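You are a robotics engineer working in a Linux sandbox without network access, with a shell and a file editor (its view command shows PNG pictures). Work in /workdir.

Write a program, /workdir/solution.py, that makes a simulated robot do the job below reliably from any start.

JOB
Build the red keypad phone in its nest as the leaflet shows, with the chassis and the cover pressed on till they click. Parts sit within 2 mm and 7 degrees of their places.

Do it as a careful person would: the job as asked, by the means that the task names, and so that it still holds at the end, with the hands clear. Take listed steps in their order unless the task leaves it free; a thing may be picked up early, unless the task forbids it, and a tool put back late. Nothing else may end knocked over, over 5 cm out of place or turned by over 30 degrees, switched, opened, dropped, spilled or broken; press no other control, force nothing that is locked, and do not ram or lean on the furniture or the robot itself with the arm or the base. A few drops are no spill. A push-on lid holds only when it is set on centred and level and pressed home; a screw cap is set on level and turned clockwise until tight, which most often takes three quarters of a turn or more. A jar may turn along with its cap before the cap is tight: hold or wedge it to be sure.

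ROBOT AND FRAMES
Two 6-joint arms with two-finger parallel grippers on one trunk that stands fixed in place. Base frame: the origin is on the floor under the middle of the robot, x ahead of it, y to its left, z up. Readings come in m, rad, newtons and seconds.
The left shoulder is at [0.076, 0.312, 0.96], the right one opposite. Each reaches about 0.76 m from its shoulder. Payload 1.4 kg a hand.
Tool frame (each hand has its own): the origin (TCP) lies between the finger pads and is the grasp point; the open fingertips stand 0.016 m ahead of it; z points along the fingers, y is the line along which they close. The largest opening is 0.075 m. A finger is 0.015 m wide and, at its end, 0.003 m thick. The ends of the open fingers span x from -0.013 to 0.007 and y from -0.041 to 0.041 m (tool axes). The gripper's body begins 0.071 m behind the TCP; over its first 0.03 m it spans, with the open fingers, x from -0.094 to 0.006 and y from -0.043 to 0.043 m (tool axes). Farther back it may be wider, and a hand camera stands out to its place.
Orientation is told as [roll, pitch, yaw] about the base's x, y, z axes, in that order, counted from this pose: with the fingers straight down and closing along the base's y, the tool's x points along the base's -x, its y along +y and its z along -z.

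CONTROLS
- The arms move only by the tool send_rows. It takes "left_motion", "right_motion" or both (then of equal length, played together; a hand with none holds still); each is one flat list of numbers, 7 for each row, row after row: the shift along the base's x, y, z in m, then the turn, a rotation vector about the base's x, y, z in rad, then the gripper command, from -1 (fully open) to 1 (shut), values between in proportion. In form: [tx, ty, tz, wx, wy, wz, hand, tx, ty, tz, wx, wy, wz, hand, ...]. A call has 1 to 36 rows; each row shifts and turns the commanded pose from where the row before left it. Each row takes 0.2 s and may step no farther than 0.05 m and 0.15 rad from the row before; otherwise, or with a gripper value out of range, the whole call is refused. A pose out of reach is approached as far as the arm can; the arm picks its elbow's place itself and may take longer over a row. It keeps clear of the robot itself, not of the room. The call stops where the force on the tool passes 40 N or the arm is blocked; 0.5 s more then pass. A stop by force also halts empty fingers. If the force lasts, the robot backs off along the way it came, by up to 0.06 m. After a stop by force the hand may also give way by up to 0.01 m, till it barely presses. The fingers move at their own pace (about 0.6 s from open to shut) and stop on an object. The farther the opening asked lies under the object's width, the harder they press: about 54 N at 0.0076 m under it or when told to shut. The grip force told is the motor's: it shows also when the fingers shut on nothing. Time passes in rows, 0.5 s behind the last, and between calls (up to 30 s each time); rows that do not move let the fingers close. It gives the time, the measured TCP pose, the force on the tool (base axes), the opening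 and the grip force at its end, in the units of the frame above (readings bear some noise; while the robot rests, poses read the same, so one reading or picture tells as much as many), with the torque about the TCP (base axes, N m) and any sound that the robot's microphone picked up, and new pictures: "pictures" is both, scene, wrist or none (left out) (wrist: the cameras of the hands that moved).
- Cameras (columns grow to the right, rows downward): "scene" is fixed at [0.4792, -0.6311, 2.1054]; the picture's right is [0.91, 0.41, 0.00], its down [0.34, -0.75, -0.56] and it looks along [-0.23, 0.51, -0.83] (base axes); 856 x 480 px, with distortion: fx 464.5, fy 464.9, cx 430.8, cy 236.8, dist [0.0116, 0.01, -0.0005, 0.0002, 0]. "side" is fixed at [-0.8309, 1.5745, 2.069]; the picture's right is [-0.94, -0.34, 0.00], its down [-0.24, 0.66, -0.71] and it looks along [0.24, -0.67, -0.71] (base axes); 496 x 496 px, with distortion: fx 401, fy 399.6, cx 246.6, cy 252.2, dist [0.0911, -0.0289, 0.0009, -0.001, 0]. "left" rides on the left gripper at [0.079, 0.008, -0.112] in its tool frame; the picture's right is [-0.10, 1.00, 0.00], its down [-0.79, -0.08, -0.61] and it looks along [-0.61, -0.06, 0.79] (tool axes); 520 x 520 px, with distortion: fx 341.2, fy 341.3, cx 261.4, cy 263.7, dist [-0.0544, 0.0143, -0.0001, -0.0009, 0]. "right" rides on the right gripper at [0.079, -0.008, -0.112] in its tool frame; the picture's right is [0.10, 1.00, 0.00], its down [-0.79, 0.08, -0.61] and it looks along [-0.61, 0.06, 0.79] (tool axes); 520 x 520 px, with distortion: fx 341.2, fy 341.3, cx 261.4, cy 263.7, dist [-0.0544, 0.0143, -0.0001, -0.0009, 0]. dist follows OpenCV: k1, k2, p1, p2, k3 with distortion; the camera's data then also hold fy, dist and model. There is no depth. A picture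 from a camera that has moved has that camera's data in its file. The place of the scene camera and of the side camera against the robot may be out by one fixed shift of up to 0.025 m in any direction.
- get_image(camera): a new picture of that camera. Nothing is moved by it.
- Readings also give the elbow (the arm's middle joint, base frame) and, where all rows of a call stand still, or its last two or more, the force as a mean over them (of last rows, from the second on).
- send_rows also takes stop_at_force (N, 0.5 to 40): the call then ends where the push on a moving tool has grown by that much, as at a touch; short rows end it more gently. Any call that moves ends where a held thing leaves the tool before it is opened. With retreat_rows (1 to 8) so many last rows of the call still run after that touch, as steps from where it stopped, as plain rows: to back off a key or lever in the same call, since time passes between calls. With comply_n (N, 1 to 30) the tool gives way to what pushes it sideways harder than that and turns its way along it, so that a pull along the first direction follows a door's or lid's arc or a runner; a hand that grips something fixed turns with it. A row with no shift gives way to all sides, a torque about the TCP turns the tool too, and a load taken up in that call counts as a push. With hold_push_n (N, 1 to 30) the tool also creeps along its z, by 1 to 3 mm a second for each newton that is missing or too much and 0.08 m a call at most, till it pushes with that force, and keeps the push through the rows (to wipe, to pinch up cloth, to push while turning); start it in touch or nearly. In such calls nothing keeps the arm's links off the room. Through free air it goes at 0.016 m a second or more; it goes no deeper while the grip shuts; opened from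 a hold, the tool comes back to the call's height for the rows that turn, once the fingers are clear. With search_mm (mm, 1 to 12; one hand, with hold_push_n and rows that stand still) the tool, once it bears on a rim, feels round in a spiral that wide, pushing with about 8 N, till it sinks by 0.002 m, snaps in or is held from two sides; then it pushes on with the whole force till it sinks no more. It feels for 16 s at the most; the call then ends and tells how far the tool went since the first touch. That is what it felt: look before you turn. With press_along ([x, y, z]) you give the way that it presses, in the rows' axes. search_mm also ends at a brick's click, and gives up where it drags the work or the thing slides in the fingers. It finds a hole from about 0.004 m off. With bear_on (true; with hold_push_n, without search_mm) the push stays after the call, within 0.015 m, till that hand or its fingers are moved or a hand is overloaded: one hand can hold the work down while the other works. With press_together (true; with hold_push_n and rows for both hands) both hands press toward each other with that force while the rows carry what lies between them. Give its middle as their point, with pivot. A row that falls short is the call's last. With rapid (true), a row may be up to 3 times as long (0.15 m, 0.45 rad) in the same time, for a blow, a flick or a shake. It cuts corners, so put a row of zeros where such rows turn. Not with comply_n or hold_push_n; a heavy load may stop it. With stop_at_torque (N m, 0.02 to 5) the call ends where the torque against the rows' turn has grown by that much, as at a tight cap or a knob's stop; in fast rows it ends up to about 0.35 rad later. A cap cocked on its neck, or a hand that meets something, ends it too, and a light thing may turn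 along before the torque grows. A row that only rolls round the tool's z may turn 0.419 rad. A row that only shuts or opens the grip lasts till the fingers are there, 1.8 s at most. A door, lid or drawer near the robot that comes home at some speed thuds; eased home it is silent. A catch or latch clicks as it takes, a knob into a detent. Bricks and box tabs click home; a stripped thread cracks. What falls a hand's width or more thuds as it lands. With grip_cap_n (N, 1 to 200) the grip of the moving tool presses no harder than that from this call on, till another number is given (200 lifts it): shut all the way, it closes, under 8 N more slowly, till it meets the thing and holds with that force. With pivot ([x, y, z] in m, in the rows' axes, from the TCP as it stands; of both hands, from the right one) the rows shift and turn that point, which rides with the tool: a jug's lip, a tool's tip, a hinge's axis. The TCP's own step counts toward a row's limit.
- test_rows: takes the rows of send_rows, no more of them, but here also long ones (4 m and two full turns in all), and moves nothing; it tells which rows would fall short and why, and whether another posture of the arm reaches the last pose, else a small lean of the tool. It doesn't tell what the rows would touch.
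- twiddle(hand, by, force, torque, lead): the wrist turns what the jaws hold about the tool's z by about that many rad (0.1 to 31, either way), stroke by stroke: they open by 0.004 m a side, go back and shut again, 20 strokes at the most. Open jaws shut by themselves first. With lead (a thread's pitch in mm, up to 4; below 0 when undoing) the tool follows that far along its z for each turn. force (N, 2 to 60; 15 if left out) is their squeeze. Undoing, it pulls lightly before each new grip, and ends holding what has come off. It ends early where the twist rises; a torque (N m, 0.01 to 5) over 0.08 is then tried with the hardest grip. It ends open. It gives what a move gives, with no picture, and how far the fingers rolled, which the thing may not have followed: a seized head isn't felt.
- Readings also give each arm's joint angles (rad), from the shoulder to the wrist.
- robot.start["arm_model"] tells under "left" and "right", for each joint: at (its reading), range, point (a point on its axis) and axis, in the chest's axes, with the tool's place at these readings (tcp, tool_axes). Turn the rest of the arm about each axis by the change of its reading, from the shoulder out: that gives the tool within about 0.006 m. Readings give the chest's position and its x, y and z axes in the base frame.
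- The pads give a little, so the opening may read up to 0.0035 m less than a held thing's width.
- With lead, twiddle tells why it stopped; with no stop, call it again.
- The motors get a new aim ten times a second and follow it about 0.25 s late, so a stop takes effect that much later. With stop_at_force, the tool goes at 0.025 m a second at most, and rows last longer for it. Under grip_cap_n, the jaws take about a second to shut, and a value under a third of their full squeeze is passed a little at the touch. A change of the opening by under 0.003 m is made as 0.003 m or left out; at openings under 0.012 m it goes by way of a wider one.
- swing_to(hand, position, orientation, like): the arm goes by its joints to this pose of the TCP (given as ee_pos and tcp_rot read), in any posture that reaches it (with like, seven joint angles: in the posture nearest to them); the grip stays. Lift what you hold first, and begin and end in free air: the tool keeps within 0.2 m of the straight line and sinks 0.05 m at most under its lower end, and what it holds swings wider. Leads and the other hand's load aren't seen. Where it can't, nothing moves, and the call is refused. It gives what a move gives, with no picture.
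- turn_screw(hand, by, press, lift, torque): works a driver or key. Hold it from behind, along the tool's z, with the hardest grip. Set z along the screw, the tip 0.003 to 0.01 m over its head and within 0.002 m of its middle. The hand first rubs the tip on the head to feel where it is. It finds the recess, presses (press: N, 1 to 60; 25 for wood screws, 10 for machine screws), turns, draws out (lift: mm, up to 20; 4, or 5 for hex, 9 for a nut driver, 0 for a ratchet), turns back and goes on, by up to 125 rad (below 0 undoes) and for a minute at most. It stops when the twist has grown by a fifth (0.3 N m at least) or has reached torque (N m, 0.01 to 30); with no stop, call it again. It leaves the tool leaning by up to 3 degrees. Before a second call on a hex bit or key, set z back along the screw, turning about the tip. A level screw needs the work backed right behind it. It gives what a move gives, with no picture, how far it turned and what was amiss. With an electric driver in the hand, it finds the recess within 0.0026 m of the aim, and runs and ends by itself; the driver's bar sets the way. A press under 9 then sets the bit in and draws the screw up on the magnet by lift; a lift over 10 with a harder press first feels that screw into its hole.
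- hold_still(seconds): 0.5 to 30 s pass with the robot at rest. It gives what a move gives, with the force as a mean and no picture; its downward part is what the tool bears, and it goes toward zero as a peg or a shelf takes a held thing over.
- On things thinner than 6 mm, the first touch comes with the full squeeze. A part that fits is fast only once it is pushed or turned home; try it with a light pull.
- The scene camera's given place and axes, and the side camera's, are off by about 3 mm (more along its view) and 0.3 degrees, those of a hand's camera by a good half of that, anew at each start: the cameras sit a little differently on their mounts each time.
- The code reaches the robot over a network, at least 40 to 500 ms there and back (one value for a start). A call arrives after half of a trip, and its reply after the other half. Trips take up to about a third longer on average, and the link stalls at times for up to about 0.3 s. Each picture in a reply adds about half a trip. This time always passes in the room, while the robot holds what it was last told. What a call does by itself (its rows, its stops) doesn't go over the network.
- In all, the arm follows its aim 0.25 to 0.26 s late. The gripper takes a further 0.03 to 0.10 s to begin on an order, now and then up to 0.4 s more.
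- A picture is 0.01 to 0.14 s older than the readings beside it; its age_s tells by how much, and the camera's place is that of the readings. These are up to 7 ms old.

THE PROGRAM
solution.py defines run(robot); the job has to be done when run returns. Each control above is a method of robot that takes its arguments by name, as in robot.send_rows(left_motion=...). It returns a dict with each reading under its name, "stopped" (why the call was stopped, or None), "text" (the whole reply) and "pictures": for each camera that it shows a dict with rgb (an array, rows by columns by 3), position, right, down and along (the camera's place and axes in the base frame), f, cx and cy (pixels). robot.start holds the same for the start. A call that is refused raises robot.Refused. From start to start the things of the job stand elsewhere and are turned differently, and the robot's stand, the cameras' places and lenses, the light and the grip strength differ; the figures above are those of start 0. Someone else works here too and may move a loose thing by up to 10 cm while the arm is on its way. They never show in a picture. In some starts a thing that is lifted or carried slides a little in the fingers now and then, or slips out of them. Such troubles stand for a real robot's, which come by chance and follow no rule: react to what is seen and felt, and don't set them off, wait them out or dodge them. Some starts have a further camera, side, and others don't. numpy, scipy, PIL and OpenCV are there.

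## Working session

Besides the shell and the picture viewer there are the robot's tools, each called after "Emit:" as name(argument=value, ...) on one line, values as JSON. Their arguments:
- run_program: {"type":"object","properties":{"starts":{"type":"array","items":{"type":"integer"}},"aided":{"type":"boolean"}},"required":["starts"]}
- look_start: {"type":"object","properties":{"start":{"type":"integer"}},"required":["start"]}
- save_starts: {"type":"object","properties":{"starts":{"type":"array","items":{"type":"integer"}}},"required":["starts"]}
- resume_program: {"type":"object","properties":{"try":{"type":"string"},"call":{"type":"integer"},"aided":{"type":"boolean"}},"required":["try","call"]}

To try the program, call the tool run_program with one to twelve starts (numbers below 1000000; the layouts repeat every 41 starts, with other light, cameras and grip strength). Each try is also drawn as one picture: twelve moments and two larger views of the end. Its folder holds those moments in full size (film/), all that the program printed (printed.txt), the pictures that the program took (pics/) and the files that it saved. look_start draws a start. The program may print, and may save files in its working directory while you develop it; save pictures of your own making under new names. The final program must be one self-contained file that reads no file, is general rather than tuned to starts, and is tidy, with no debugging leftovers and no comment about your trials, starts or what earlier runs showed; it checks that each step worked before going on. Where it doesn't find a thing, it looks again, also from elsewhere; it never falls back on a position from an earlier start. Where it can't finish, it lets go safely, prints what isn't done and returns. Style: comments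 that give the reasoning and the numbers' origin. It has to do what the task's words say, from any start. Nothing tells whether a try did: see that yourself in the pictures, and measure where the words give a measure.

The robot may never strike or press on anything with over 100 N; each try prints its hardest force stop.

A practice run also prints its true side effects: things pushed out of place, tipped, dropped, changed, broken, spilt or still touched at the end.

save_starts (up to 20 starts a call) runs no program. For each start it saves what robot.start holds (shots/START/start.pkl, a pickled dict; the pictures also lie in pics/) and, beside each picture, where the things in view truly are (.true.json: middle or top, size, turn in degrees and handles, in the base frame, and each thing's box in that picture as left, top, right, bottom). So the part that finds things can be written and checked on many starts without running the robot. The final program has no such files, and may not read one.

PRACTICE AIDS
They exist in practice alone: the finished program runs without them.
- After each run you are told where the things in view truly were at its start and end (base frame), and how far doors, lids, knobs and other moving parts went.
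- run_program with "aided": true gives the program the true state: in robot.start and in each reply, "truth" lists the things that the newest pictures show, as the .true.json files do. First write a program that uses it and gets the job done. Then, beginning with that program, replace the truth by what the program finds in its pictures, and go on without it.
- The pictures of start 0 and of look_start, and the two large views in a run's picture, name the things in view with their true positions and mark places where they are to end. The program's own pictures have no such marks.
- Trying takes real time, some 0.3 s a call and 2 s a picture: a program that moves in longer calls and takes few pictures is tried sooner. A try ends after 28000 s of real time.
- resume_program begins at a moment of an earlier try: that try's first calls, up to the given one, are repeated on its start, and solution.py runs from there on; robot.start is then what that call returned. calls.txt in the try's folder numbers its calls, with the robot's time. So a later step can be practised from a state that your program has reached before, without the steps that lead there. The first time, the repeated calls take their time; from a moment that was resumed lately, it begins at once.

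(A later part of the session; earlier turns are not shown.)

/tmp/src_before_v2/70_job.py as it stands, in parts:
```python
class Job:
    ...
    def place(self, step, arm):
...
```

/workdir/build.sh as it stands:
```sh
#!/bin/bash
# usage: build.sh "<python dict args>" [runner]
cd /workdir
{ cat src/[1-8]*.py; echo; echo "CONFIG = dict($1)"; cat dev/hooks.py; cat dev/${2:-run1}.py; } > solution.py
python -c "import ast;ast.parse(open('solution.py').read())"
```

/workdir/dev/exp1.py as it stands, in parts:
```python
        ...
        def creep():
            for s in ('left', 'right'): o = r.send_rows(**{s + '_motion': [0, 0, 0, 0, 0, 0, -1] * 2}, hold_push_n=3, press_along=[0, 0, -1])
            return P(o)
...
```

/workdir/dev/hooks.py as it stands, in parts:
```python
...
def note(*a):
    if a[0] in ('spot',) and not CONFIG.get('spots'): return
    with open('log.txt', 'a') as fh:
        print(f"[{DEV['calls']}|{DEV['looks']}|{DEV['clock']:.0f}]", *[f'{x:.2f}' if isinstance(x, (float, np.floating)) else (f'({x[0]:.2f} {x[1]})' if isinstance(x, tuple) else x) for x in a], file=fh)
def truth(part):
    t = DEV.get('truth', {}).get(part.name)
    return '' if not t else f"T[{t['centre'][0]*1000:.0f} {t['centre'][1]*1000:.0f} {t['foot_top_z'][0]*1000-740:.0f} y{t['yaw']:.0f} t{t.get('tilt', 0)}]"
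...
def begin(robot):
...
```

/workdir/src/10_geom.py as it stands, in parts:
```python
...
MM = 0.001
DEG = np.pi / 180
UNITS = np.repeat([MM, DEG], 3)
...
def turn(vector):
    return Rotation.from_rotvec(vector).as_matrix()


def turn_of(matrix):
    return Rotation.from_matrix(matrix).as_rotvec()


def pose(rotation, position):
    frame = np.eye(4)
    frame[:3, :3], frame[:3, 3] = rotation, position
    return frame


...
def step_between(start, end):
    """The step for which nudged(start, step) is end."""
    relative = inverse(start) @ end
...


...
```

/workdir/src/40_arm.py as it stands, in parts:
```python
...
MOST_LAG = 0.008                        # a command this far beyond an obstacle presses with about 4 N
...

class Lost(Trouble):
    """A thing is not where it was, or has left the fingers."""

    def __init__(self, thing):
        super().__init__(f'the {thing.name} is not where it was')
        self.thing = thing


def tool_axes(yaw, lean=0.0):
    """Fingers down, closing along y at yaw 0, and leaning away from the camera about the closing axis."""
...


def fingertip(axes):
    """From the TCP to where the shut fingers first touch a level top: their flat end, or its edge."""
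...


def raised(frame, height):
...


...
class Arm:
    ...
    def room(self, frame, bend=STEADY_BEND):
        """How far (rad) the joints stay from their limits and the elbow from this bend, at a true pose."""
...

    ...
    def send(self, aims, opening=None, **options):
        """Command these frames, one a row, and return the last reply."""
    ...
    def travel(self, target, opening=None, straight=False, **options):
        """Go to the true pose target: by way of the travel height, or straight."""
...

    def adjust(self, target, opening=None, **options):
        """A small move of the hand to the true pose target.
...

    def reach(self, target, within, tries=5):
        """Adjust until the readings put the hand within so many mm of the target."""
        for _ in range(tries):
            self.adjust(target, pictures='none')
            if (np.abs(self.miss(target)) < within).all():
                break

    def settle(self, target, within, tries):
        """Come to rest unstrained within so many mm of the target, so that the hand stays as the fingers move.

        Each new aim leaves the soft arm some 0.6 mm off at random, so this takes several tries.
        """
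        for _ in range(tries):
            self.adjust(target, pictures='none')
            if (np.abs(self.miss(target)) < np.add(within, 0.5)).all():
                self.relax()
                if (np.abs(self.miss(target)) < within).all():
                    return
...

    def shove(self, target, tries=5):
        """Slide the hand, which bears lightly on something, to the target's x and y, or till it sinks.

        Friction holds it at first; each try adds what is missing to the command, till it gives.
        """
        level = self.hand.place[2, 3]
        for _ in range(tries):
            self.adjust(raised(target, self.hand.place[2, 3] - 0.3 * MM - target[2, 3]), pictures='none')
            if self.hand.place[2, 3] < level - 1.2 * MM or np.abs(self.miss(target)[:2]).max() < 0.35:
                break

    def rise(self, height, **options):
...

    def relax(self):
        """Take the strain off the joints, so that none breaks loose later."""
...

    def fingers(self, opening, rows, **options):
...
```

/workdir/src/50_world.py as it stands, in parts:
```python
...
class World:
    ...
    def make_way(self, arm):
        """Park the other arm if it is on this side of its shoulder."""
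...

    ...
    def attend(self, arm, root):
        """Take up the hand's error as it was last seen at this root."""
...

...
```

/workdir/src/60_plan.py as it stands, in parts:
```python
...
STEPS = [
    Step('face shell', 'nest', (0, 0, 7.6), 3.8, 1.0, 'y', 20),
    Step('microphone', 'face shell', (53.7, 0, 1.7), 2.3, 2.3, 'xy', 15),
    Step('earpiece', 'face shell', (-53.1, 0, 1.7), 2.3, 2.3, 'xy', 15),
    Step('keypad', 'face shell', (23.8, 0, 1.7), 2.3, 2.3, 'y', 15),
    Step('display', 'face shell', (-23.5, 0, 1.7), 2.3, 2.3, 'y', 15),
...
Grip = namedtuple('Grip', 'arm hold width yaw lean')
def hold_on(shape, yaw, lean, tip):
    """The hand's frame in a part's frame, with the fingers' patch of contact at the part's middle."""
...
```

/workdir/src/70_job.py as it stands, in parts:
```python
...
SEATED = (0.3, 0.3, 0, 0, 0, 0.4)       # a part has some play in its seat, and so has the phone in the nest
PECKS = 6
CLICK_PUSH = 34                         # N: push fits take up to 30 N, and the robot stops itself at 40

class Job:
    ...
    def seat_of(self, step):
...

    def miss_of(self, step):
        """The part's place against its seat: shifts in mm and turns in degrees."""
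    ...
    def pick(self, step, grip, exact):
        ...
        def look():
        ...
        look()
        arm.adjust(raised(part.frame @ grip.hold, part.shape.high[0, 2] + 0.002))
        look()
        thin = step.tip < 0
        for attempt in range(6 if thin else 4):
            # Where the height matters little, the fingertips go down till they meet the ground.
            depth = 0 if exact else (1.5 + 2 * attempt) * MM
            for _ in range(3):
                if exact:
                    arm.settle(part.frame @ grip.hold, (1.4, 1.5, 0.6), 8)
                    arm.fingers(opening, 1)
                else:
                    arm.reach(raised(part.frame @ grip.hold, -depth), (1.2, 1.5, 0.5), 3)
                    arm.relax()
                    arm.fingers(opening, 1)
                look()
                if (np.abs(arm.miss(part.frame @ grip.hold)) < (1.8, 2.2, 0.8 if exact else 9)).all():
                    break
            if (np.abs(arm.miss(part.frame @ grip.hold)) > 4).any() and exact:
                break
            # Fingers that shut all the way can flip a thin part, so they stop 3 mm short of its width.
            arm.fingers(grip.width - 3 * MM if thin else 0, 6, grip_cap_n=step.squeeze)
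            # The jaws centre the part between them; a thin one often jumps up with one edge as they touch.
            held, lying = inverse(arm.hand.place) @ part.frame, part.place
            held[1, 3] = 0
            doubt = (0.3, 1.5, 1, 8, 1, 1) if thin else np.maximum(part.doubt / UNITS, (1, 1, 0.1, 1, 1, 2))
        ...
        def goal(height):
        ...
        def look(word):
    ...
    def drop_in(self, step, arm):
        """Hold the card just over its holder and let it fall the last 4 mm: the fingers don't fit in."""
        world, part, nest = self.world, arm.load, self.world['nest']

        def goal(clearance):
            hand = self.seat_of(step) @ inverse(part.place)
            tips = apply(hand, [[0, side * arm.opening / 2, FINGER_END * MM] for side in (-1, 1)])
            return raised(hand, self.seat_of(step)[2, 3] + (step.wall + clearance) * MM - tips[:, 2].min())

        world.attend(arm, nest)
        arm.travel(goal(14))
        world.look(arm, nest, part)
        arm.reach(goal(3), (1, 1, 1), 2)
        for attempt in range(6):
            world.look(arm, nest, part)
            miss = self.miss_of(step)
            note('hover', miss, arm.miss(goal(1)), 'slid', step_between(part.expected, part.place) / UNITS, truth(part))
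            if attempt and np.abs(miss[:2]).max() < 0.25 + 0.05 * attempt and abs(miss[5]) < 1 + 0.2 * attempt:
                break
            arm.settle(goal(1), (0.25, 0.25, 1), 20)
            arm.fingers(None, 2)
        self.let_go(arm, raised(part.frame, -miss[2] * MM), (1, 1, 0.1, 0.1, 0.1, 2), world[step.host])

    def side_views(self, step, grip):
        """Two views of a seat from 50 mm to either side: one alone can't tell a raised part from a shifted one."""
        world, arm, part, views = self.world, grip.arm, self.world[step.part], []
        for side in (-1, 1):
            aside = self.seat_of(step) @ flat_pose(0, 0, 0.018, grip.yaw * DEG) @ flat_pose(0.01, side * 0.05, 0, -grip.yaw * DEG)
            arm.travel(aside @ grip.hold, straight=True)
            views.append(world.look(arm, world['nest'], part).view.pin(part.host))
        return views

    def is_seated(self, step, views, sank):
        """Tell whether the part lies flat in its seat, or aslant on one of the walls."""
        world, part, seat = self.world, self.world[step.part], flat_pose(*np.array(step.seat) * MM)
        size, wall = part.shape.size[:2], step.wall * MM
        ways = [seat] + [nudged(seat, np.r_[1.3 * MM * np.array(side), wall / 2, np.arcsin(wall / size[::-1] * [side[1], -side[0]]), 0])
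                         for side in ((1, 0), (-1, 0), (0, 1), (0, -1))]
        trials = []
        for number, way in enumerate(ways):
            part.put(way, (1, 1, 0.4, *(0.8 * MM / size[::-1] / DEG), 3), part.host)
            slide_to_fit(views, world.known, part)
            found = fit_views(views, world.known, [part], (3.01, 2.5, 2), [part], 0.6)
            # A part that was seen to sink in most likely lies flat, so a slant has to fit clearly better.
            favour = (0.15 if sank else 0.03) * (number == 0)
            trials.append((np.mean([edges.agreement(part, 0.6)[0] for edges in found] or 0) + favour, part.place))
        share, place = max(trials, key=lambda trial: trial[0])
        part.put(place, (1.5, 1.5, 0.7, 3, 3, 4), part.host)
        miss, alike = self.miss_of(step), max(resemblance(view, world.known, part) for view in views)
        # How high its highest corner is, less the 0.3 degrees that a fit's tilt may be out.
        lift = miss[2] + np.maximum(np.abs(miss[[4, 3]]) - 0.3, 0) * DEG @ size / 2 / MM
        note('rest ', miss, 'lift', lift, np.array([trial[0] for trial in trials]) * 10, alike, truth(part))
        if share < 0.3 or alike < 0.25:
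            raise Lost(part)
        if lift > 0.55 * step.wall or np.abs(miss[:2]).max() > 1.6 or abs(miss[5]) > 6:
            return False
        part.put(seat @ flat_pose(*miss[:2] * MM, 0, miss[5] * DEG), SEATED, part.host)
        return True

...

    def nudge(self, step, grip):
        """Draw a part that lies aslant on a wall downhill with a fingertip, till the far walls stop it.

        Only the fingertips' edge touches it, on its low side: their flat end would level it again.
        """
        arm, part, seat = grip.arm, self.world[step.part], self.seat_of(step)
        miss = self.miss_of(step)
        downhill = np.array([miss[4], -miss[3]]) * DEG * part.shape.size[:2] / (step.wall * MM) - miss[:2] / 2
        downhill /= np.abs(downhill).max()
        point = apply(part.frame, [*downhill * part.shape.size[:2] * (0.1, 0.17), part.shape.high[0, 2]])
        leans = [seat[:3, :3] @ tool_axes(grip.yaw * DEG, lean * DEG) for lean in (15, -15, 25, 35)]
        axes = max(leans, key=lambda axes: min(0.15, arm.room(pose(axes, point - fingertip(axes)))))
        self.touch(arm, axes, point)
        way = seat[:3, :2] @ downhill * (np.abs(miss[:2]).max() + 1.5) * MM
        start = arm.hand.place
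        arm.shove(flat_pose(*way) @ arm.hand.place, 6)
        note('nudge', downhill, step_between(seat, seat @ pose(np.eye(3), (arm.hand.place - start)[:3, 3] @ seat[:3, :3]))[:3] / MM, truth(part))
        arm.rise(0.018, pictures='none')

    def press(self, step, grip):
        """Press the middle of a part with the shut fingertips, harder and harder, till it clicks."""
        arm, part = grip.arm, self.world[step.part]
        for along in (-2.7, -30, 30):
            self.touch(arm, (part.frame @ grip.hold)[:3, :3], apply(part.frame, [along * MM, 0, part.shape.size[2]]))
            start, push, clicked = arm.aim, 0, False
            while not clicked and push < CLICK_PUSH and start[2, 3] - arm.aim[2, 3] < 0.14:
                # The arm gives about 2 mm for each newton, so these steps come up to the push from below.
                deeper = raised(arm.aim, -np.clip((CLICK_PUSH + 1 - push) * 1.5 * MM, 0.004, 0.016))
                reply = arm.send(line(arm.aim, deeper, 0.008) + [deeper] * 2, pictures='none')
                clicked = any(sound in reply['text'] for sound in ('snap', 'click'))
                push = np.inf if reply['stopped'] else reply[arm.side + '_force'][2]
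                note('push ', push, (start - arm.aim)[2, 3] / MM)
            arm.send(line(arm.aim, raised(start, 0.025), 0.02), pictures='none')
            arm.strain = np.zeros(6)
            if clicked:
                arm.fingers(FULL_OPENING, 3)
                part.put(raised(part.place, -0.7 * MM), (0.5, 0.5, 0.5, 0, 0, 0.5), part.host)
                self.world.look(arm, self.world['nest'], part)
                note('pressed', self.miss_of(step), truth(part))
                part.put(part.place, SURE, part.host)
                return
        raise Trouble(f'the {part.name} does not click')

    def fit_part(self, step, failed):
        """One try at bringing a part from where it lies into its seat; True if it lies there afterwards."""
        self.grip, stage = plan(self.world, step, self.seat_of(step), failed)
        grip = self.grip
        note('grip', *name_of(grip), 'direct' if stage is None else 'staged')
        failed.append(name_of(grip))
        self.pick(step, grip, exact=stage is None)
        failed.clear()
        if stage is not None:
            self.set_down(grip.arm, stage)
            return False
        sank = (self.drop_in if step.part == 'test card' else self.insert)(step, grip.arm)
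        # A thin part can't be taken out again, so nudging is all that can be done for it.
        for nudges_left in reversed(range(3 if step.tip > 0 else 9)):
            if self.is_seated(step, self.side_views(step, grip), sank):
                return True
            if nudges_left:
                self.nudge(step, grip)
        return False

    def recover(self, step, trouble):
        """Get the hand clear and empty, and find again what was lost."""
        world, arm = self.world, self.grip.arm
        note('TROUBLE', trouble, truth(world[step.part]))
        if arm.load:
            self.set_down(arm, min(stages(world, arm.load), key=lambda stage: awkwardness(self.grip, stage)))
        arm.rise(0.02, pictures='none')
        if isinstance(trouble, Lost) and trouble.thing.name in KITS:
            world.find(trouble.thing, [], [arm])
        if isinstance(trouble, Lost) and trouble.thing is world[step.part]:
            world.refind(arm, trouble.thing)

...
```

```bash
cd /workdir && cat runs/033*/log.txt | sed -E 's/ +/ /g'
```

```text
[533|164|859] shut tip [ 0.7 -4.0 13.0] lag [-0.9 3.5 1.9] F [ 1.1 -1.3 0.2] T[385 15 22 y-91 t7]
[535|165|863] touch tip [-3.6 2.5 1.8] lag [ 2.8 0.1 -3.5] F [-2.0 0.1 1.6] T[384 15 22 y-92 t7]
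[536|166|866] drag tip [-3.6 2.6 1.7] lag [ 4.8 -0.5 -3.5] F [-2.5 0.9 1.5] T[384 15 22 y-92 t7]
[537|167|868] drag tip [-3.5 2.6 1.8] lag [ 6.5 -1.2 -3.7] F [-1.0 0.8 2.0] T[384 15 22 y-92 t7]
[538|168|871] drag tip [-3.5 2.6 1.8] lag [ 8.4 -1.8 -3.8] F [-1.3 1.2 1.7] T[384 15 22 y-92 t7]
[539|169|873] drag tip [-2.6 2.5 1.7] lag [ 9.2 -2.5 -4.1] F [-1.4 1.3 1.2] T[384 15 22 y-92 t7]
[540|170|876] drag tip [-0.5 1.7 1.5] lag [ 9.2 -2.5 -3.7] F [-2.1 1.1 0.5] T[384 15 22 y-92 t7]
[541|171|878] drag tip [1.3 1.6 1.3] lag [ 9.2 -3.0 -3.5] F [-1.7 0.6 1.1] T[384 14 22 y-92 t6]
[542|172|882] risen tip [ 6.4 -2.4 17.9] lag [1.7 2.8 4.5] F [ 0.2 -0.9 -0.9] T[384 14 22 y-92 t6]
[544|173|887] shut tip [-3.3 6.3 12.7] lag [ 3.9 -2.7 3.9] F [-0.2 -0.3 -0.2] T[384 14 22 y-92 t6]
```

```bash
cd /workdir && python - <<'EOF'
def sub(f,a,b,n=1):
    s=open(f).read(); assert s.count(a)>=1,(f,a); open(f,'w').write(s.replace(a,b) if n==0 else s.replace(a,b,n))
def cut(f,a,b,new):
    s=open(f).read(); i=s.index(a); j=s.index(b,i); open(f,'w').write(s[:i]+new+s[j:])
cut('src/40_arm.py',"    def reach(self","    def shove(self",'''    def reach(self, target, within, tries=5):
        """Move until the readings put the hand within so many mm of the target.

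        Each new aim leaves the soft arm some 0.5 mm off at random. Correcting that in full would
        only add to it, so near the target a try makes up for less than half of the miss.
        """
        for _ in range(tries):
            shift, swing = (target - self.hand.place)[:3, 3], turn_of(target[:3, :3] @ self.hand.place[:3, :3].T)
            if np.linalg.norm(shift) > 2.5 * MM or np.linalg.norm(swing) > 2.5 * DEG:
                self.adjust(target, pictures='none')
            else:
                lag = np.clip(self.aim[:3, 3] + 0.4 * shift - self.read[:3, 3], -MOST_LAG, MOST_LAG)
                self.send([pose(turn(0.4 * swing) @ self.aim[:3, :3], self.read[:3, 3] + lag)], pictures='none')
            if (np.abs(self.miss(target)) < within).all():
                break

''')
cut('src/70_job.py',"                if exact:\n                    arm.settle","                look()\n                if (np.abs(arm.miss(part.frame @ grip.hold)) < (1.8","""                arm.reach(raised(part.frame @ grip.hold, -depth), (1.2, 1.4, 0.5), 10 if exact else 4)
                if not exact:
                    arm.relax()
                arm.fingers(None, 1)
""")
sub('src/70_job.py',"arm.settle(goal(1), (0.25, 0.25, 1), 20)","arm.reach(goal(1.3), (0.25, 0.25, 1.2), 30)")
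sub('src/70_job.py',"arm.miss(goal(1)),","arm.miss(goal(1.3)),")
sub('src/70_job.py',"""            if attempt and np.abs(miss[:2]).max() < 0.25 + 0.05 * attempt and""","""            if attempt and np.abs(miss[:2]).max() < 0.25 + 0.04 * attempt and""")
sub('src/70_job.py',"""        for attempt in range(6):
            world.look(arm, nest, part)""","""        for attempt in range(8):
            world.look(arm, nest, part)""")
cut('src/70_job.py',"    def nudge(self","    def press(self",'''    def nudge(self, step, arm, side):
        """Push a part that lies aslant on a wall off it; side (x, y) tells which wall.

        A fingertip on its top would slide sooner than the part. Leaning by 27 degrees, the
        fingers' ends make a blunt wedge, whose flank meets the raised edge at any height.
        """
        world, part, nest = self.world, self.world[step.part], self.world['nest']
        half, heading = np.abs(side) @ part.shape.size[:2] / 2, np.arctan2(side[1], side[0])
        edge = max(half, half + self.miss_of(step)[:2] @ side * MM)
        level = part.shape.high[0, 2] + (step.wall - 2) * MM

        def wedge(axes, distance, height=0.0):
            return self.seat_of(step) @ pose(axes, [*np.multiply(side, distance), level + height] - fingertip(axes))

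        ways = [(other, tool_axes(heading + half_turn, 27 * DEG)) for other in world.arms.values() for half_turn in (0, np.pi)]
        arm, axes = max(ways, key=lambda way: min(0.15, way[0].room(wedge(way[1], edge))) + 0.05 * (way[0] is arm))
        world.make_way(arm)
        world.attend(arm, nest)
        start = edge + 0.007
        arm.travel(wedge(axes, start, 0.016), np.clip(np.abs(side[::-1]) @ part.shape.size[:2] - 0.005, 0, 0.03))
        world.look(arm, nest)
        arm.reach(wedge(axes, start, 0.004), (1.5, 1.5, 1.5))
        arm.fingers(None, 1)
        world.look(arm, nest)
        arm.reach(wedge(axes, start), (1.2, 0.9, 0.6), 8)
        note('wedge', side, arm.side, arm.miss(wedge(axes, start)), truth(part))
        for distance in np.arange(start - 0.002, half, -0.002):
            arm.adjust(wedge(axes, distance), pictures='none')
            note('  at ', arm.miss(wedge(axes, distance)))
        arm.adjust(wedge(axes, start, 0.003), pictures='none')
        arm.rise(0.018, pictures='none')

''')
cut('src/70_job.py',"        # A thin part can't be taken out again","    def recover(",'''        # A thin part can't be taken out again, so nudging is all that can be done for it.
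        tried = []
        for nudges_left in reversed(range(3 if step.tip > 0 else 9)):
            if self.is_seated(step, self.side_views(step, grip), sank):
                return True
            if nudges_left:
                # It is on the wall that it is shifted toward and that it rises toward.
                miss = self.miss_of(step)
                toward = miss[:2] + np.array([-miss[4], miss[3]]) * DEG * self.world[step.part].shape.size[:2] / (step.wall * MM)
                tried.append(max(SIDES, key=lambda side: toward @ side - 0.5 * tried.count(side)))
                self.nudge(step, grip.arm, tried[-1])
        if step.tip < 0:
            raise Stuck(f'the {step.part} does not go into its seat')
        return False

''')
sub('src/70_job.py',"for side in ((1, 0), (-1, 0), (0, 1), (0, -1))]","for side in SIDES]")
sub('src/70_job.py',"PECKS = 6\n","SIDES = ((1, 0), (-1, 0), (0, 1), (0, -1))\nPECKS = 6\n")
sub('src/70_job.py',"""        world, arm, part, views = self.world, grip.arm, self.world[step.part], []
        for side in (-1, 1):""","""        world, arm, part, views = self.world, grip.arm, self.world[step.part], []
        world.make_way(arm)
        world.attend(arm, world['nest'])
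        for side in (-1, 1):""")
sub('src/70_job.py',"arm.travel(aside @ grip.hold, straight=True)","arm.travel(aside @ grip.hold, straight=np.linalg.norm(step_between(arm.hand.place, aside @ grip.hold)) < 0.2)")
sub('src/40_arm.py','''class Lost(Trouble):''','''class Stuck(Exception):
    """A step didn't work, and there is no other way to try it."""


class Lost(Trouble):''')
EOF
cat > dev/exp11.py <<'EOF'
def run(robot):
    job, index = begin(robot); world = job.world; step = STEPS[12]; part = world[step.part]; arm = world.arms['right']
    grip = Grip(arm, hold_on(part.shape, np.pi, 5 * DEG, -1.6 * MM), part.shape.size[1], 180, 5); tried = []
    try:
        for n in range(4):
            miss = job.miss_of(step)
            toward = miss[:2] + np.array([-miss[4], miss[3]]) * DEG * part.shape.size[:2] / (step.wall * MM)
            tried.append(max(SIDES, key=lambda side: toward @ side - 0.5 * tried.count(side)))
            job.nudge(step, arm, tried[-1])
            if job.is_seated(step, job.side_views(step, grip), False): break
    except Exception: traceback.print_exc()
EOF
./build.sh "resume=('030_start45',12), look=163" exp11; sed -i "s/f'({x\[0\]:.2f} {x\[1\]})' if/f'({x[0]:.2g} {x[1]})' if/" dev/hooks.py
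```

```text
(no output)
```

Emit:
resume_program(try="030_start45", call=531, aided=true)

```text
start 45: the program ran to its end; ended at 1038 s after 77 calls; force stops 0; side effects: none; picture: runs/034_start45/film.png
truly, at the start (base frame, m): face shell middle [0.263, 0.246, 0.755], turned -92.0 degrees; earpiece middle [0.494, 0.28, 0.752], turned -92.0 degrees; display middle [0.428, 0.283, 0.752], turned -92.0 degrees; keypad middle [0.425, 0.199, 0.752], turned -92.0 degrees; microphone middle [0.491, 0.196, 0.752], turned -92.0 degrees; main board middle [0.349, 0.243, 0.751], turned -92.0 degrees; camera middle [0.441, -0.149, 0.753], turned -88.0 degrees; torch lamp middle [0.443, -0.193, 0.753], turned -88.0 degrees; loudspeaker middle [0.378, -0.276, 0.753], turned -88.0 degrees; vibration motor middle [0.445, -0.237, 0.753], turned -88.0 degrees; small battery middle [0.373, -0.162, 0.753], turned -88.0 degrees; aerial middle [0.376, -0.224, 0.753], turned -88.0 degrees; test card middle [0.446, -0.281, 0.75], turned -88.0 degrees; chassis middle [0.239, 0.016, 0.746], turned 28.0 degrees; battery cover middle [0.516, 0.047, 0.744], turned -91.0 degrees; blue parts mat middle [0.324, -0.22, 0.745], turned -88.0 degrees
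truly, at the end (base frame, m): face shell middle [0.384, 0.01, 0.753], turned -90.0 degrees; camera middle [0.376, 0.061, 0.762], turned -91.0 degrees; torch lamp middle [0.4, 0.06, 0.762], turned -91.0 degrees; loudspeaker middle [0.384, 0.043, 0.762], turned -91.0 degrees; vibration motor middle [0.384, 0.028, 0.762], turned -91.0 degrees; small battery middle [0.373, -0.162, 0.753], turned -88.0 degrees; aerial middle [0.383, -0.043, 0.762], turned -91.0 degrees; test card middle [0.384, 0.014, 0.763], turned -96.0 degrees; chassis middle [0.384, 0.01, 0.758], turned -91.0 degrees; battery cover middle [0.516, 0.047, 0.744], turned -91.0 degrees; thumb nut middle [0.269, 0.444, 0.747], turned -90.0 degrees; stop sleeve middle [0.339, 0.454, 0.752], turned -90.0 degrees; thumb nut middle [0.269, 0.502, 0.747], turned -90.0 degrees; stop sleeve middle [0.339, 0.506, 0.752], turned -90.0 degrees; blue parts mat middle [0.371, 0.242, 0.745], turned -92.0 degrees; blue parts mat middle [0.324, -0.22, 0.745], turned -88.0 degrees
```

```bash
cd /workdir && cat runs/034*/log.txt | sed -E 's/ +/ /g'
```

```text
[540|165|872] wedge (-1.00 0) right [ 0.9 -0.5 0.0] T[385 15 22 y-91 t7]
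[541|165|873] at [ 0.8 -1.3 -0.4]
[542|165|874] at [-0.0 -0.2 0.2]
[543|165|875] at [-0.9 -0.2 1.5]
[544|165|876] at [ 0.9 -0.3 -0.0]
[548|167|889] rest [-1.2 0.2 1.4 3.0 5.3 -5.6] lift 2.65 [7.8 5.8 7.6 8.7 7.3] 0.77 T[384 14 22 y-96 t6]
[561|169|920] wedge (-1.00 0) right [-0.2 -0.5 -0.9] T[384 14 22 y-96 t6]
[562|169|920] at [ 0.5 -1.1 3.1]
[563|169|921] at [ 1.4 0.6 -0.5]
[564|169|922] at [-0.1 0.7 0.5]
[565|169|923] at [-1.2 0.0 -0.4]
[569|171|936] rest [-1.2 0.1 1.3 3.3 4.9 -5.6] lift 2.59 [6.9 5.7 7.9 8.1 7.2] 0.77 T[384 14 22 y-96 t6]
[579|173|965] wedge (0.00 1) right [-0.2 0.8 0.0] T[384 14 22 y-96 t6]
[580|173|966] at [ 0.8 -1.8 -2.4]
[581|173|967] at [-0.5 0.0 -0.2]
[582|173|968] at [-1.5 1.1 1.7]
[586|175|984] rest [-1.6 -0.7 -0.1 -1.2 1.8 -3.6] lift 0.28 [8.7 5.9 7.4 8.5 6.9] 0.88 T[384 14 22 y-96 t6]
[601|177|1020] wedge (0.00 -1) right [ 0.5 -0.6 -1.7] T[384 14 22 y-96 t6]
[602|177|1020] at [-0.7 -0.8 0.7]
[603|177|1021] at [-1.0 0.4 2.1]
[604|177|1022] at [-1.1 0.5 2.7]
[608|179|1038] rest [-1.1 0.0 1.3 2.8 4.7 -4.5] lift 2.42 [9.9 7.5 7.3 8.3 7.3] 0.78 T[384 14 22 y-96 t6]
```

```bash
cd /workdir && python tools/looks.py 034 165 168 169 172 173 177 -c 60 -s 4 -n 3 -r
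```

```text
(no output)
```

View /workdir/view/p.png

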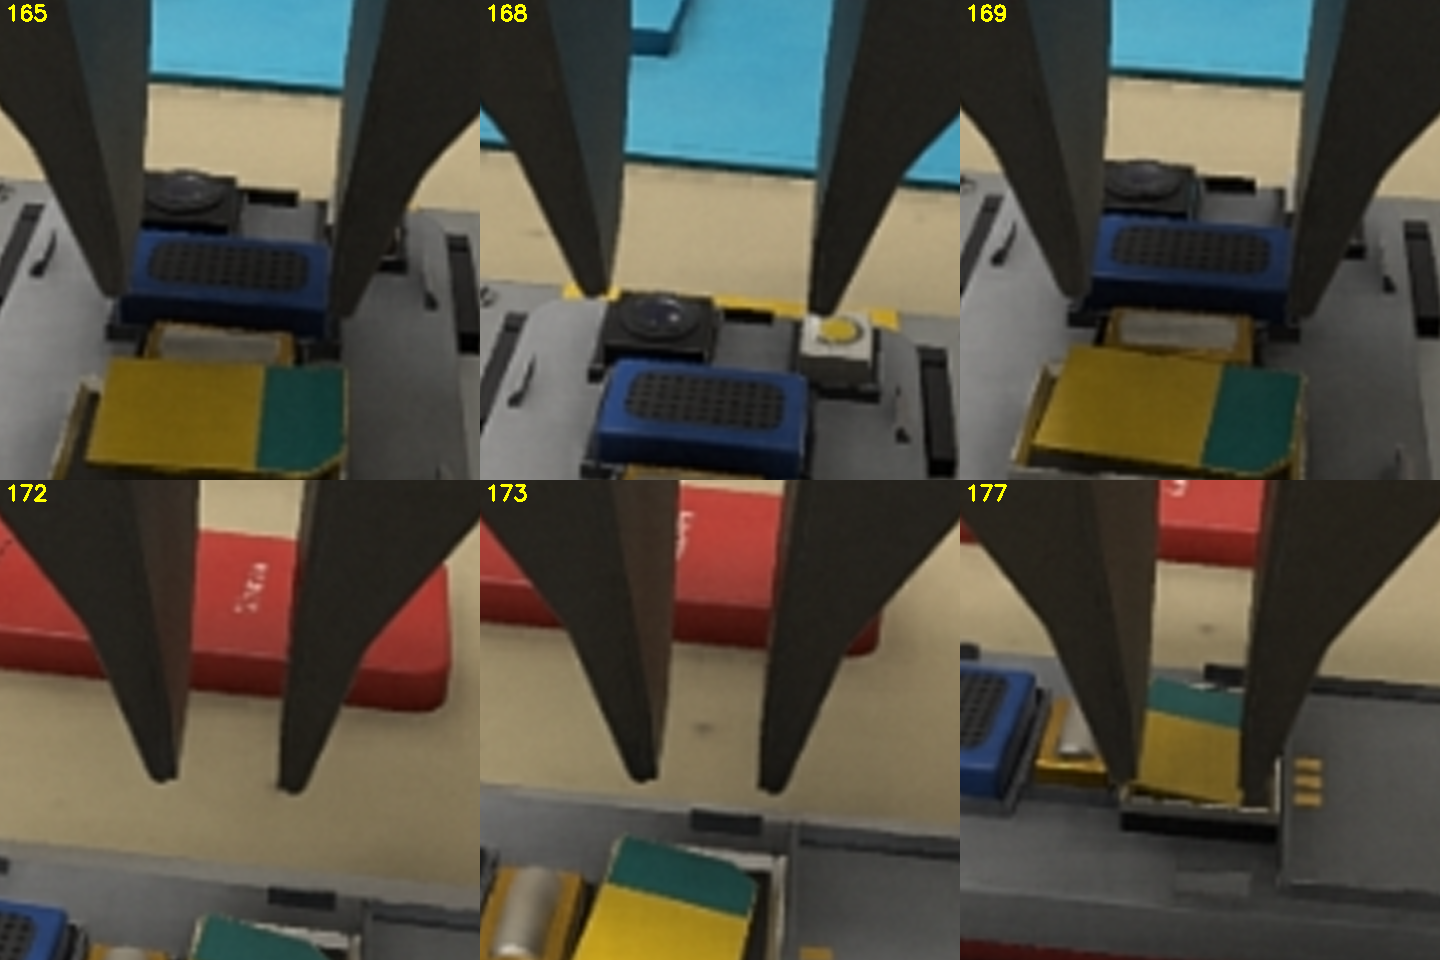

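```bash
cd /workdir && cat > tools/ed.py <<'EOF'
def sub(f,a,b,n=1):
    f='/workdir/'+f; s=open(f).read(); assert s.count(a)>=1,(f,a); open(f,'w').write(s.replace(a,b) if n==0 else s.replace(a,b,n))
def cut(f,a,b,new):
    f='/workdir/'+f; s=open(f).read(); i=s.index(a); j=s.index(b,i) if b else len(s); open(f,'w').write(s[:i]+new+s[j:])
EOF
PYTHONPATH=tools python - <<'EOF'
from ed import *
cut('src/40_arm.py',"    def reach(self","    def shove(self",'''    def creep(self, target):
        """One small step toward the true pose target.

        Each new aim leaves the soft arm some 0.5 mm off at random. Correcting that in full would
        only add to it, so a step makes up for less than half of the miss, and for 1.5 mm at most.
        """
        shift, swing = 0.4 * (target - self.hand.place)[:3, 3], 0.4 * turn_of(target[:3, :3] @ self.hand.place[:3, :3].T)
        shift[:2] /= max(1, np.linalg.norm(shift[:2]) / (1.5 * MM))
        lag = np.clip((self.aim - self.read)[:3, 3] + shift, -MOST_LAG, MOST_LAG)
        self.send([pose(turn(swing) @ self.aim[:3, :3], self.read[:3, 3] + lag)], pictures='none')

    def reach(self, target, within, tries=5):
        """Move until the readings put the hand within so many mm of the target."""
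        for _ in range(tries):
            if np.linalg.norm(step_between(self.hand.place, target) / UNITS) > 2.8:
                self.adjust(target, pictures='none')
            else:
                self.creep(target)
            if (np.abs(self.miss(target)) < within).all():
                break

''')
cut('src/70_job.py',"    def nudge(self","    def press(self",'''    def nudge(self, step, arm, side):
        """Push a part that lies aslant on a wall off it; side (x, y) tells which wall.

        A fingertip on its top would slide sooner than the part, and an upright finger would stop
        at the wall. Leaning, the fingers' flat ends make a ramp that reaches over the wall.
        """
        world, part, nest = self.world, self.world[step.part], self.world['nest']
        half, heading = np.abs(side) @ part.shape.size[:2] / 2, np.arctan2(-side[1], -side[0])
        # The ramp's foot goes 2 mm lower than the raised edge, so the ramp meets it 5.5 mm ahead.
        level = part.shape.high[0, 2] + (step.wall - 2) * MM
        start = half + (max(0, self.miss_of(step)[:2] @ side) + 8) * MM

        def ramp(axes, distance, height=0.0):
            return self.seat_of(step) @ pose(axes, [*np.multiply(side, distance), level + height] - fingertip(axes))

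        ways = [(other, axes) for other in world.arms.values()
                for axes in (tool_axes(heading, 20 * DEG), tool_axes(heading + np.pi, -20 * DEG))]
        arm, axes = max(ways, key=lambda way: min(0.15, way[0].room(ramp(way[1], start, 0.03))) + 0.05 * (way[0] is arm))
        world.make_way(arm)
        world.attend(arm, nest)
        arm.travel(ramp(axes, start, 0.016), np.clip(np.abs(side[::-1]) @ part.shape.size[:2] - 0.005, 0, 0.03))
        world.look(arm, nest)
        arm.reach(ramp(axes, start, 0.004), (1.5, 1.5, 1.5))
        arm.fingers(None, 1)
        world.look(arm, nest)
        arm.reach(ramp(axes, start), (1.2, 0.9, 0.7), 8)
        note('ramp', np.array(side), arm.side, arm.miss(ramp(axes, start)), truth(part))
        for _ in range(12):
            arm.creep(ramp(axes, half - 0.002))
            note('  at ', step_between(ramp(axes, half), arm.hand.place)[3:] / DEG, arm.miss(ramp(axes, half)), np.array(arm.reply[arm.side + '_force']))
            if abs(arm.miss(ramp(axes, half - 0.002))[0]) < 3:
                break
        arm.relax()
        arm.adjust(ramp(axes, start, 0.005), pictures='none')
        arm.rise(0.018, pictures='none')

''')
EOF
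./build.sh "resume=('030_start45',12), look=163" exp11
```

```text
(no output)
```

Emit:
resume_program(try="030_start45", call=531, aided=true)

```text
start 45: the program ran to its end; ended at 908 s after 31 calls; force stops 0; side effects: none; picture: runs/035_start45/film.png
truly, at the start (base frame, m): face shell middle [0.263, 0.246, 0.755], turned -92.0 degrees; earpiece middle [0.494, 0.28, 0.752], turned -92.0 degrees; display middle [0.428, 0.283, 0.752], turned -92.0 degrees; keypad middle [0.425, 0.199, 0.752], turned -92.0 degrees; microphone middle [0.491, 0.196, 0.752], turned -92.0 degrees; main board middle [0.349, 0.243, 0.751], turned -92.0 degrees; camera middle [0.441, -0.149, 0.753], turned -88.0 degrees; torch lamp middle [0.443, -0.193, 0.753], turned -88.0 degrees; loudspeaker middle [0.378, -0.276, 0.753], turned -88.0 degrees; vibration motor middle [0.445, -0.237, 0.753], turned -88.0 degrees; small battery middle [0.373, -0.162, 0.753], turned -88.0 degrees; aerial middle [0.376, -0.224, 0.753], turned -88.0 degrees; test card middle [0.446, -0.281, 0.75], turned -88.0 degrees; chassis middle [0.239, 0.016, 0.746], turned 28.0 degrees; battery cover middle [0.516, 0.047, 0.744], turned -91.0 degrees; blue parts mat middle [0.324, -0.22, 0.745], turned -88.0 degrees
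truly, at the end (base frame, m): face shell middle [0.384, 0.01, 0.753], turned -90.0 degrees; camera middle [0.377, 0.061, 0.762], turned -91.0 degrees; torch lamp middle [0.4, 0.06, 0.762], turned -91.0 degrees; loudspeaker middle [0.384, 0.043, 0.762], turned -91.0 degrees; vibration motor middle [0.384, 0.028, 0.762], turned -91.0 degrees; small battery middle [0.373, -0.162, 0.753], turned -88.0 degrees; aerial middle [0.383, -0.043, 0.762], turned -91.0 degrees; test card middle [0.384, 0.012, 0.762], turned -91.0 degrees; chassis middle [0.384, 0.01, 0.758], turned -91.0 degrees; battery cover middle [0.516, 0.047, 0.744], turned -91.0 degrees; thumb nut middle [0.269, 0.444, 0.747], turned -90.0 degrees; stop sleeve middle [0.339, 0.454, 0.752], turned -90.0 degrees; thumb nut middle [0.269, 0.502, 0.747], turned -90.0 degrees; blue parts mat middle [0.371, 0.242, 0.745], turned -92.0 degrees; stop sleeve middle [0.339, 0.506, 0.752], turned -90.0 degrees; blue parts mat middle [0.324, -0.22, 0.745], turned -88.0 degrees
```

```bash
cd /workdir && cat runs/035*/log.txt | sed -E 's/ +/ /g'
```

```text
[545|165|881] ramp [-1 0] left [ 0.5 0.3 -0.7] T[385 15 22 y-91 t7]
[546|165|882] at [0.0 0.0 0.1] [ 9.8 -0.8 -1.2] [-2.0 2.1 0.5]
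[547|165|883] at [-0.0 0.0 0.1] [ 9.5 -1.0 -1.0] [-1.1 1.3 -0.4]
[548|165|884] at [0.0 0.0 0.2] [ 7.5 -1.6 -0.2] [-1.0 0.7 -0.6]
[549|165|884] at [ 0.0 -0.0 0.1] [ 6.0 -1.7 0.2] [-2.2 2.8 0.8]
[550|165|885] at [ 0.0 -0.0 0.1] [ 4.4 -0.8 0.9] [-1.3 0.7 -0.1]
[551|165|886] at [ 0.1 -0.0 -0.1] [ 4.0 -1.3 0.2] [-0.5 2.0 0.8]
[552|165|887] at [ 0.1 0.1 -0.1] [ 2.9 -0.5 0.6] [0.3 1.4 0.8]
[553|165|888] at [ 0.3 0.2 -0.1] [ 2.1 -0.7 0.7] [-2.3 3.6 1.1]
[554|165|889] at [ 0.2 0.4 -0.3] [ 1.9 -0.8 0.9] [-1.3 2.3 0.9]
[555|165|890] at [ 0.4 0.6 -0.5] [ 1.2 -0.3 1.3] [-1.8 1.9 0.4]
[556|165|890] at [ 0.2 0.3 -0.4] [0.7 0.2 1.0] [-1.3 1.2 2.4]
[562|167|908] rest [ 0.7 -0.3 0.5 1.0 -0.8 -0.3] lift 0.69 [9.3 8.3 9.1 8.7 8.9] 0.81 T[384 12 22 y-91 t0]
```

```bash
cd /workdir && ls && wc -l src/*.py && cat build.sh && cat dev/hooks.py && cat dev/run1.py
```

```text
build.sh
dev
pics
runs
shots
solution.py
src
start0
tools
view
   62 src/10_geom.py
   87 src/20_shapes.py
   52 src/25_models.py
  321 src/30_vision.py
  151 src/35_find.py
  276 src/40_arm.py
  246 src/50_world.py
  126 src/60_plan.py
  336 src/70_job.py
 1657 total
#!/bin/bash
# usage: build.sh "<python dict args>" [runner]
cd /workdir
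{ cat src/[1-8]*.py; echo; echo "CONFIG = dict($1)"; cat dev/hooks.py; cat dev/${2:-run1}.py; } > solution.py
python -c "import ast;ast.parse(open('solution.py').read())"

# ---- dev hooks
import pickle, os, time, json, traceback
np.set_printoptions(precision=1, suppress=True, linewidth=220, floatmode='fixed')
DEV = dict(calls=0, looks=0, clock=0.0)
def note(*a):
    if a[0] in ('spot',) and not CONFIG.get('spots'): return
    with open('log.txt', 'a') as fh:
        print(f"[{DEV['calls']}|{DEV['looks']}|{DEV['clock']:.0f}]", *[f'{x:.2f}' if isinstance(x, (float, np.floating)) else (f'({x[0]:.2g} {x[1]})' if isinstance(x, tuple) else x) for x in a], file=fh)
def truth(part):
    t = DEV.get('truth', {}).get(part.name)
    return '' if not t else f"T[{t['centre'][0]*1000:.0f} {t['centre'][1]*1000:.0f} {t['foot_top_z'][0]*1000-740:.0f} y{t['yaw']:.0f} t{t.get('tilt', 0)}]"
class Spy:
    def __init__(s, robot): s.r = robot; s.start = robot.start; s.Refused = robot.Refused
    def __getattr__(s, name):
        f = getattr(s.r, name)
        def call(**kw):
            s.n = vars(s).get('n', 0) + 1
            if s.n > CONFIG.get('most', 1200): raise RuntimeError('call budget')
            o = f(**kw); DEV['calls'] += 1; DEV['clock'] = o.get('clock') or DEV['clock']
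            if o.get('truth') and o.get('pictures'): DEV['truth'] = {t['name']: t for t in o['truth']}
            extra = [l for l in o['text'].split('\n') if not l.startswith(('left_', 'right_', 'clock', 'chest', 'pictures', 'truth', 'taken')) and l.strip() != 'taken' and 'joints allow' not in l and 'stops so far' not in l and 'every row is in' not in l]
            if extra: note('   reply:', ' / '.join(extra)[:300])
            with open('replies.pkl', 'ab') as fh: pickle.dump((DEV['calls'], name, kw, {k: v for k, v in o.items() if k != 'pictures'}), fh)
            return o
        return call
def state_of(world):
    name = lambda t: t.name if t else None
    things = list(world.things.values()) + [t for a in world.arms.values() for t in (a.hand, a.camera)]
    return dict(things={t.name: {**{k: v for k, v in vars(t).items() if k not in ('shape', 'host')}, 'host': name(t.host)} for t in things},
                known=[t.name for t in world.known], world={k: v for k, v in vars(world).items() if k not in ('arms', 'things', 'known')},
                arms={s: {k: (name(v) if k == 'load' else v) for k, v in vars(a).items() if k not in ('robot', 'hand', 'camera')} for s, a in world.arms.items()})
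def load_state(world, st):
    things = {t.name: t for t in list(world.things.values()) + [t for a in world.arms.values() for t in (a.hand, a.camera)]}
    for n, d in st['things'].items(): vars(things[n]).update({**d, 'host': things.get(d['host'])})
    world.known = [things[n] for n in st['known']]; vars(world).update(st['world'])
    for s, d in st['arms'].items(): vars(world.arms[s]).update({**d, 'load': things.get(d.get('load'))})
def record(world, arm, root, view, edges):
    DEV['looks'] += 1
    os.makedirs('looks', exist_ok=True)
    st = state_of(world)
    for a in st['arms'].values(): a['reply'] = {k: v for k, v in a['reply'].items() if k != 'pictures'}
    e = None if edges is None else dict(u=view.pixels(edges.in_camera()), r=edges.misses(), w=edges.weight, t=edges.trust, owner=[edges.things[i].name for i in edges.owner])
    pic = dict(rgb=cv2.imencode('.png', view.rgb)[1], f=view.focal[0], fy=view.focal[1], cx=view.centre[0], cy=view.centre[1], dist=view.dist)
    pickle.dump(dict(state=st, side=arm.side, root=root.name, pic=pic, opening=view.opening, read=view.read, edges=e, truth=DEV.get('truth'), calls=DEV['calls']), open(f"looks/{DEV['looks']:03d}.pkl", 'wb'))
    if edges is None or edges.agreement()[0] < 0.5: note('   weak look', root.name, edges and edges.agreement())
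def checkpoint(world, index):
    pickle.dump(dict(state=state_of(world), dev=DEV, index=index), open(f'check{index}.pkl', 'wb'))
    note('=== step', index, STEPS[index].part if index < len(STEPS) else 'end')
def begin(robot):
    spy = Spy(robot)
    if CONFIG.get('resume'):
        folder, index = CONFIG['resume']
        spy.start = pickle.load(open(f'/workdir/runs/{folder}/start.pkl', 'rb'))
        if CONFIG.get('look'):
            ck = pickle.load(open(f"/workdir/runs/{folder}/looks/{CONFIG['look']:03d}.pkl", 'rb')); DEV.update(calls=ck['calls'], looks=CONFIG['look'], truth=ck['truth'] or {})
        else:
            ck = pickle.load(open(f'/workdir/runs/{folder}/check{index}.pkl', 'rb')); DEV.update(ck['dev'])
        job = Job(spy); load_state(job.world, ck['state'])
    else:
        job, index = Job(spy), None
    pickle.dump(spy.start, open('start.pkl', 'wb'))
    return job, index
def run(robot):
    job, index = begin(robot)
    try:
        if index is None:
            job.world.survey(); index = 0
        for i in range(index, CONFIG.get('until', len(STEPS))):
            checkpoint(job.world, i)
            job.assemble(STEPS[i])
        checkpoint(job.world, i + 1)
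    except Exception: traceback.print_exc()
```

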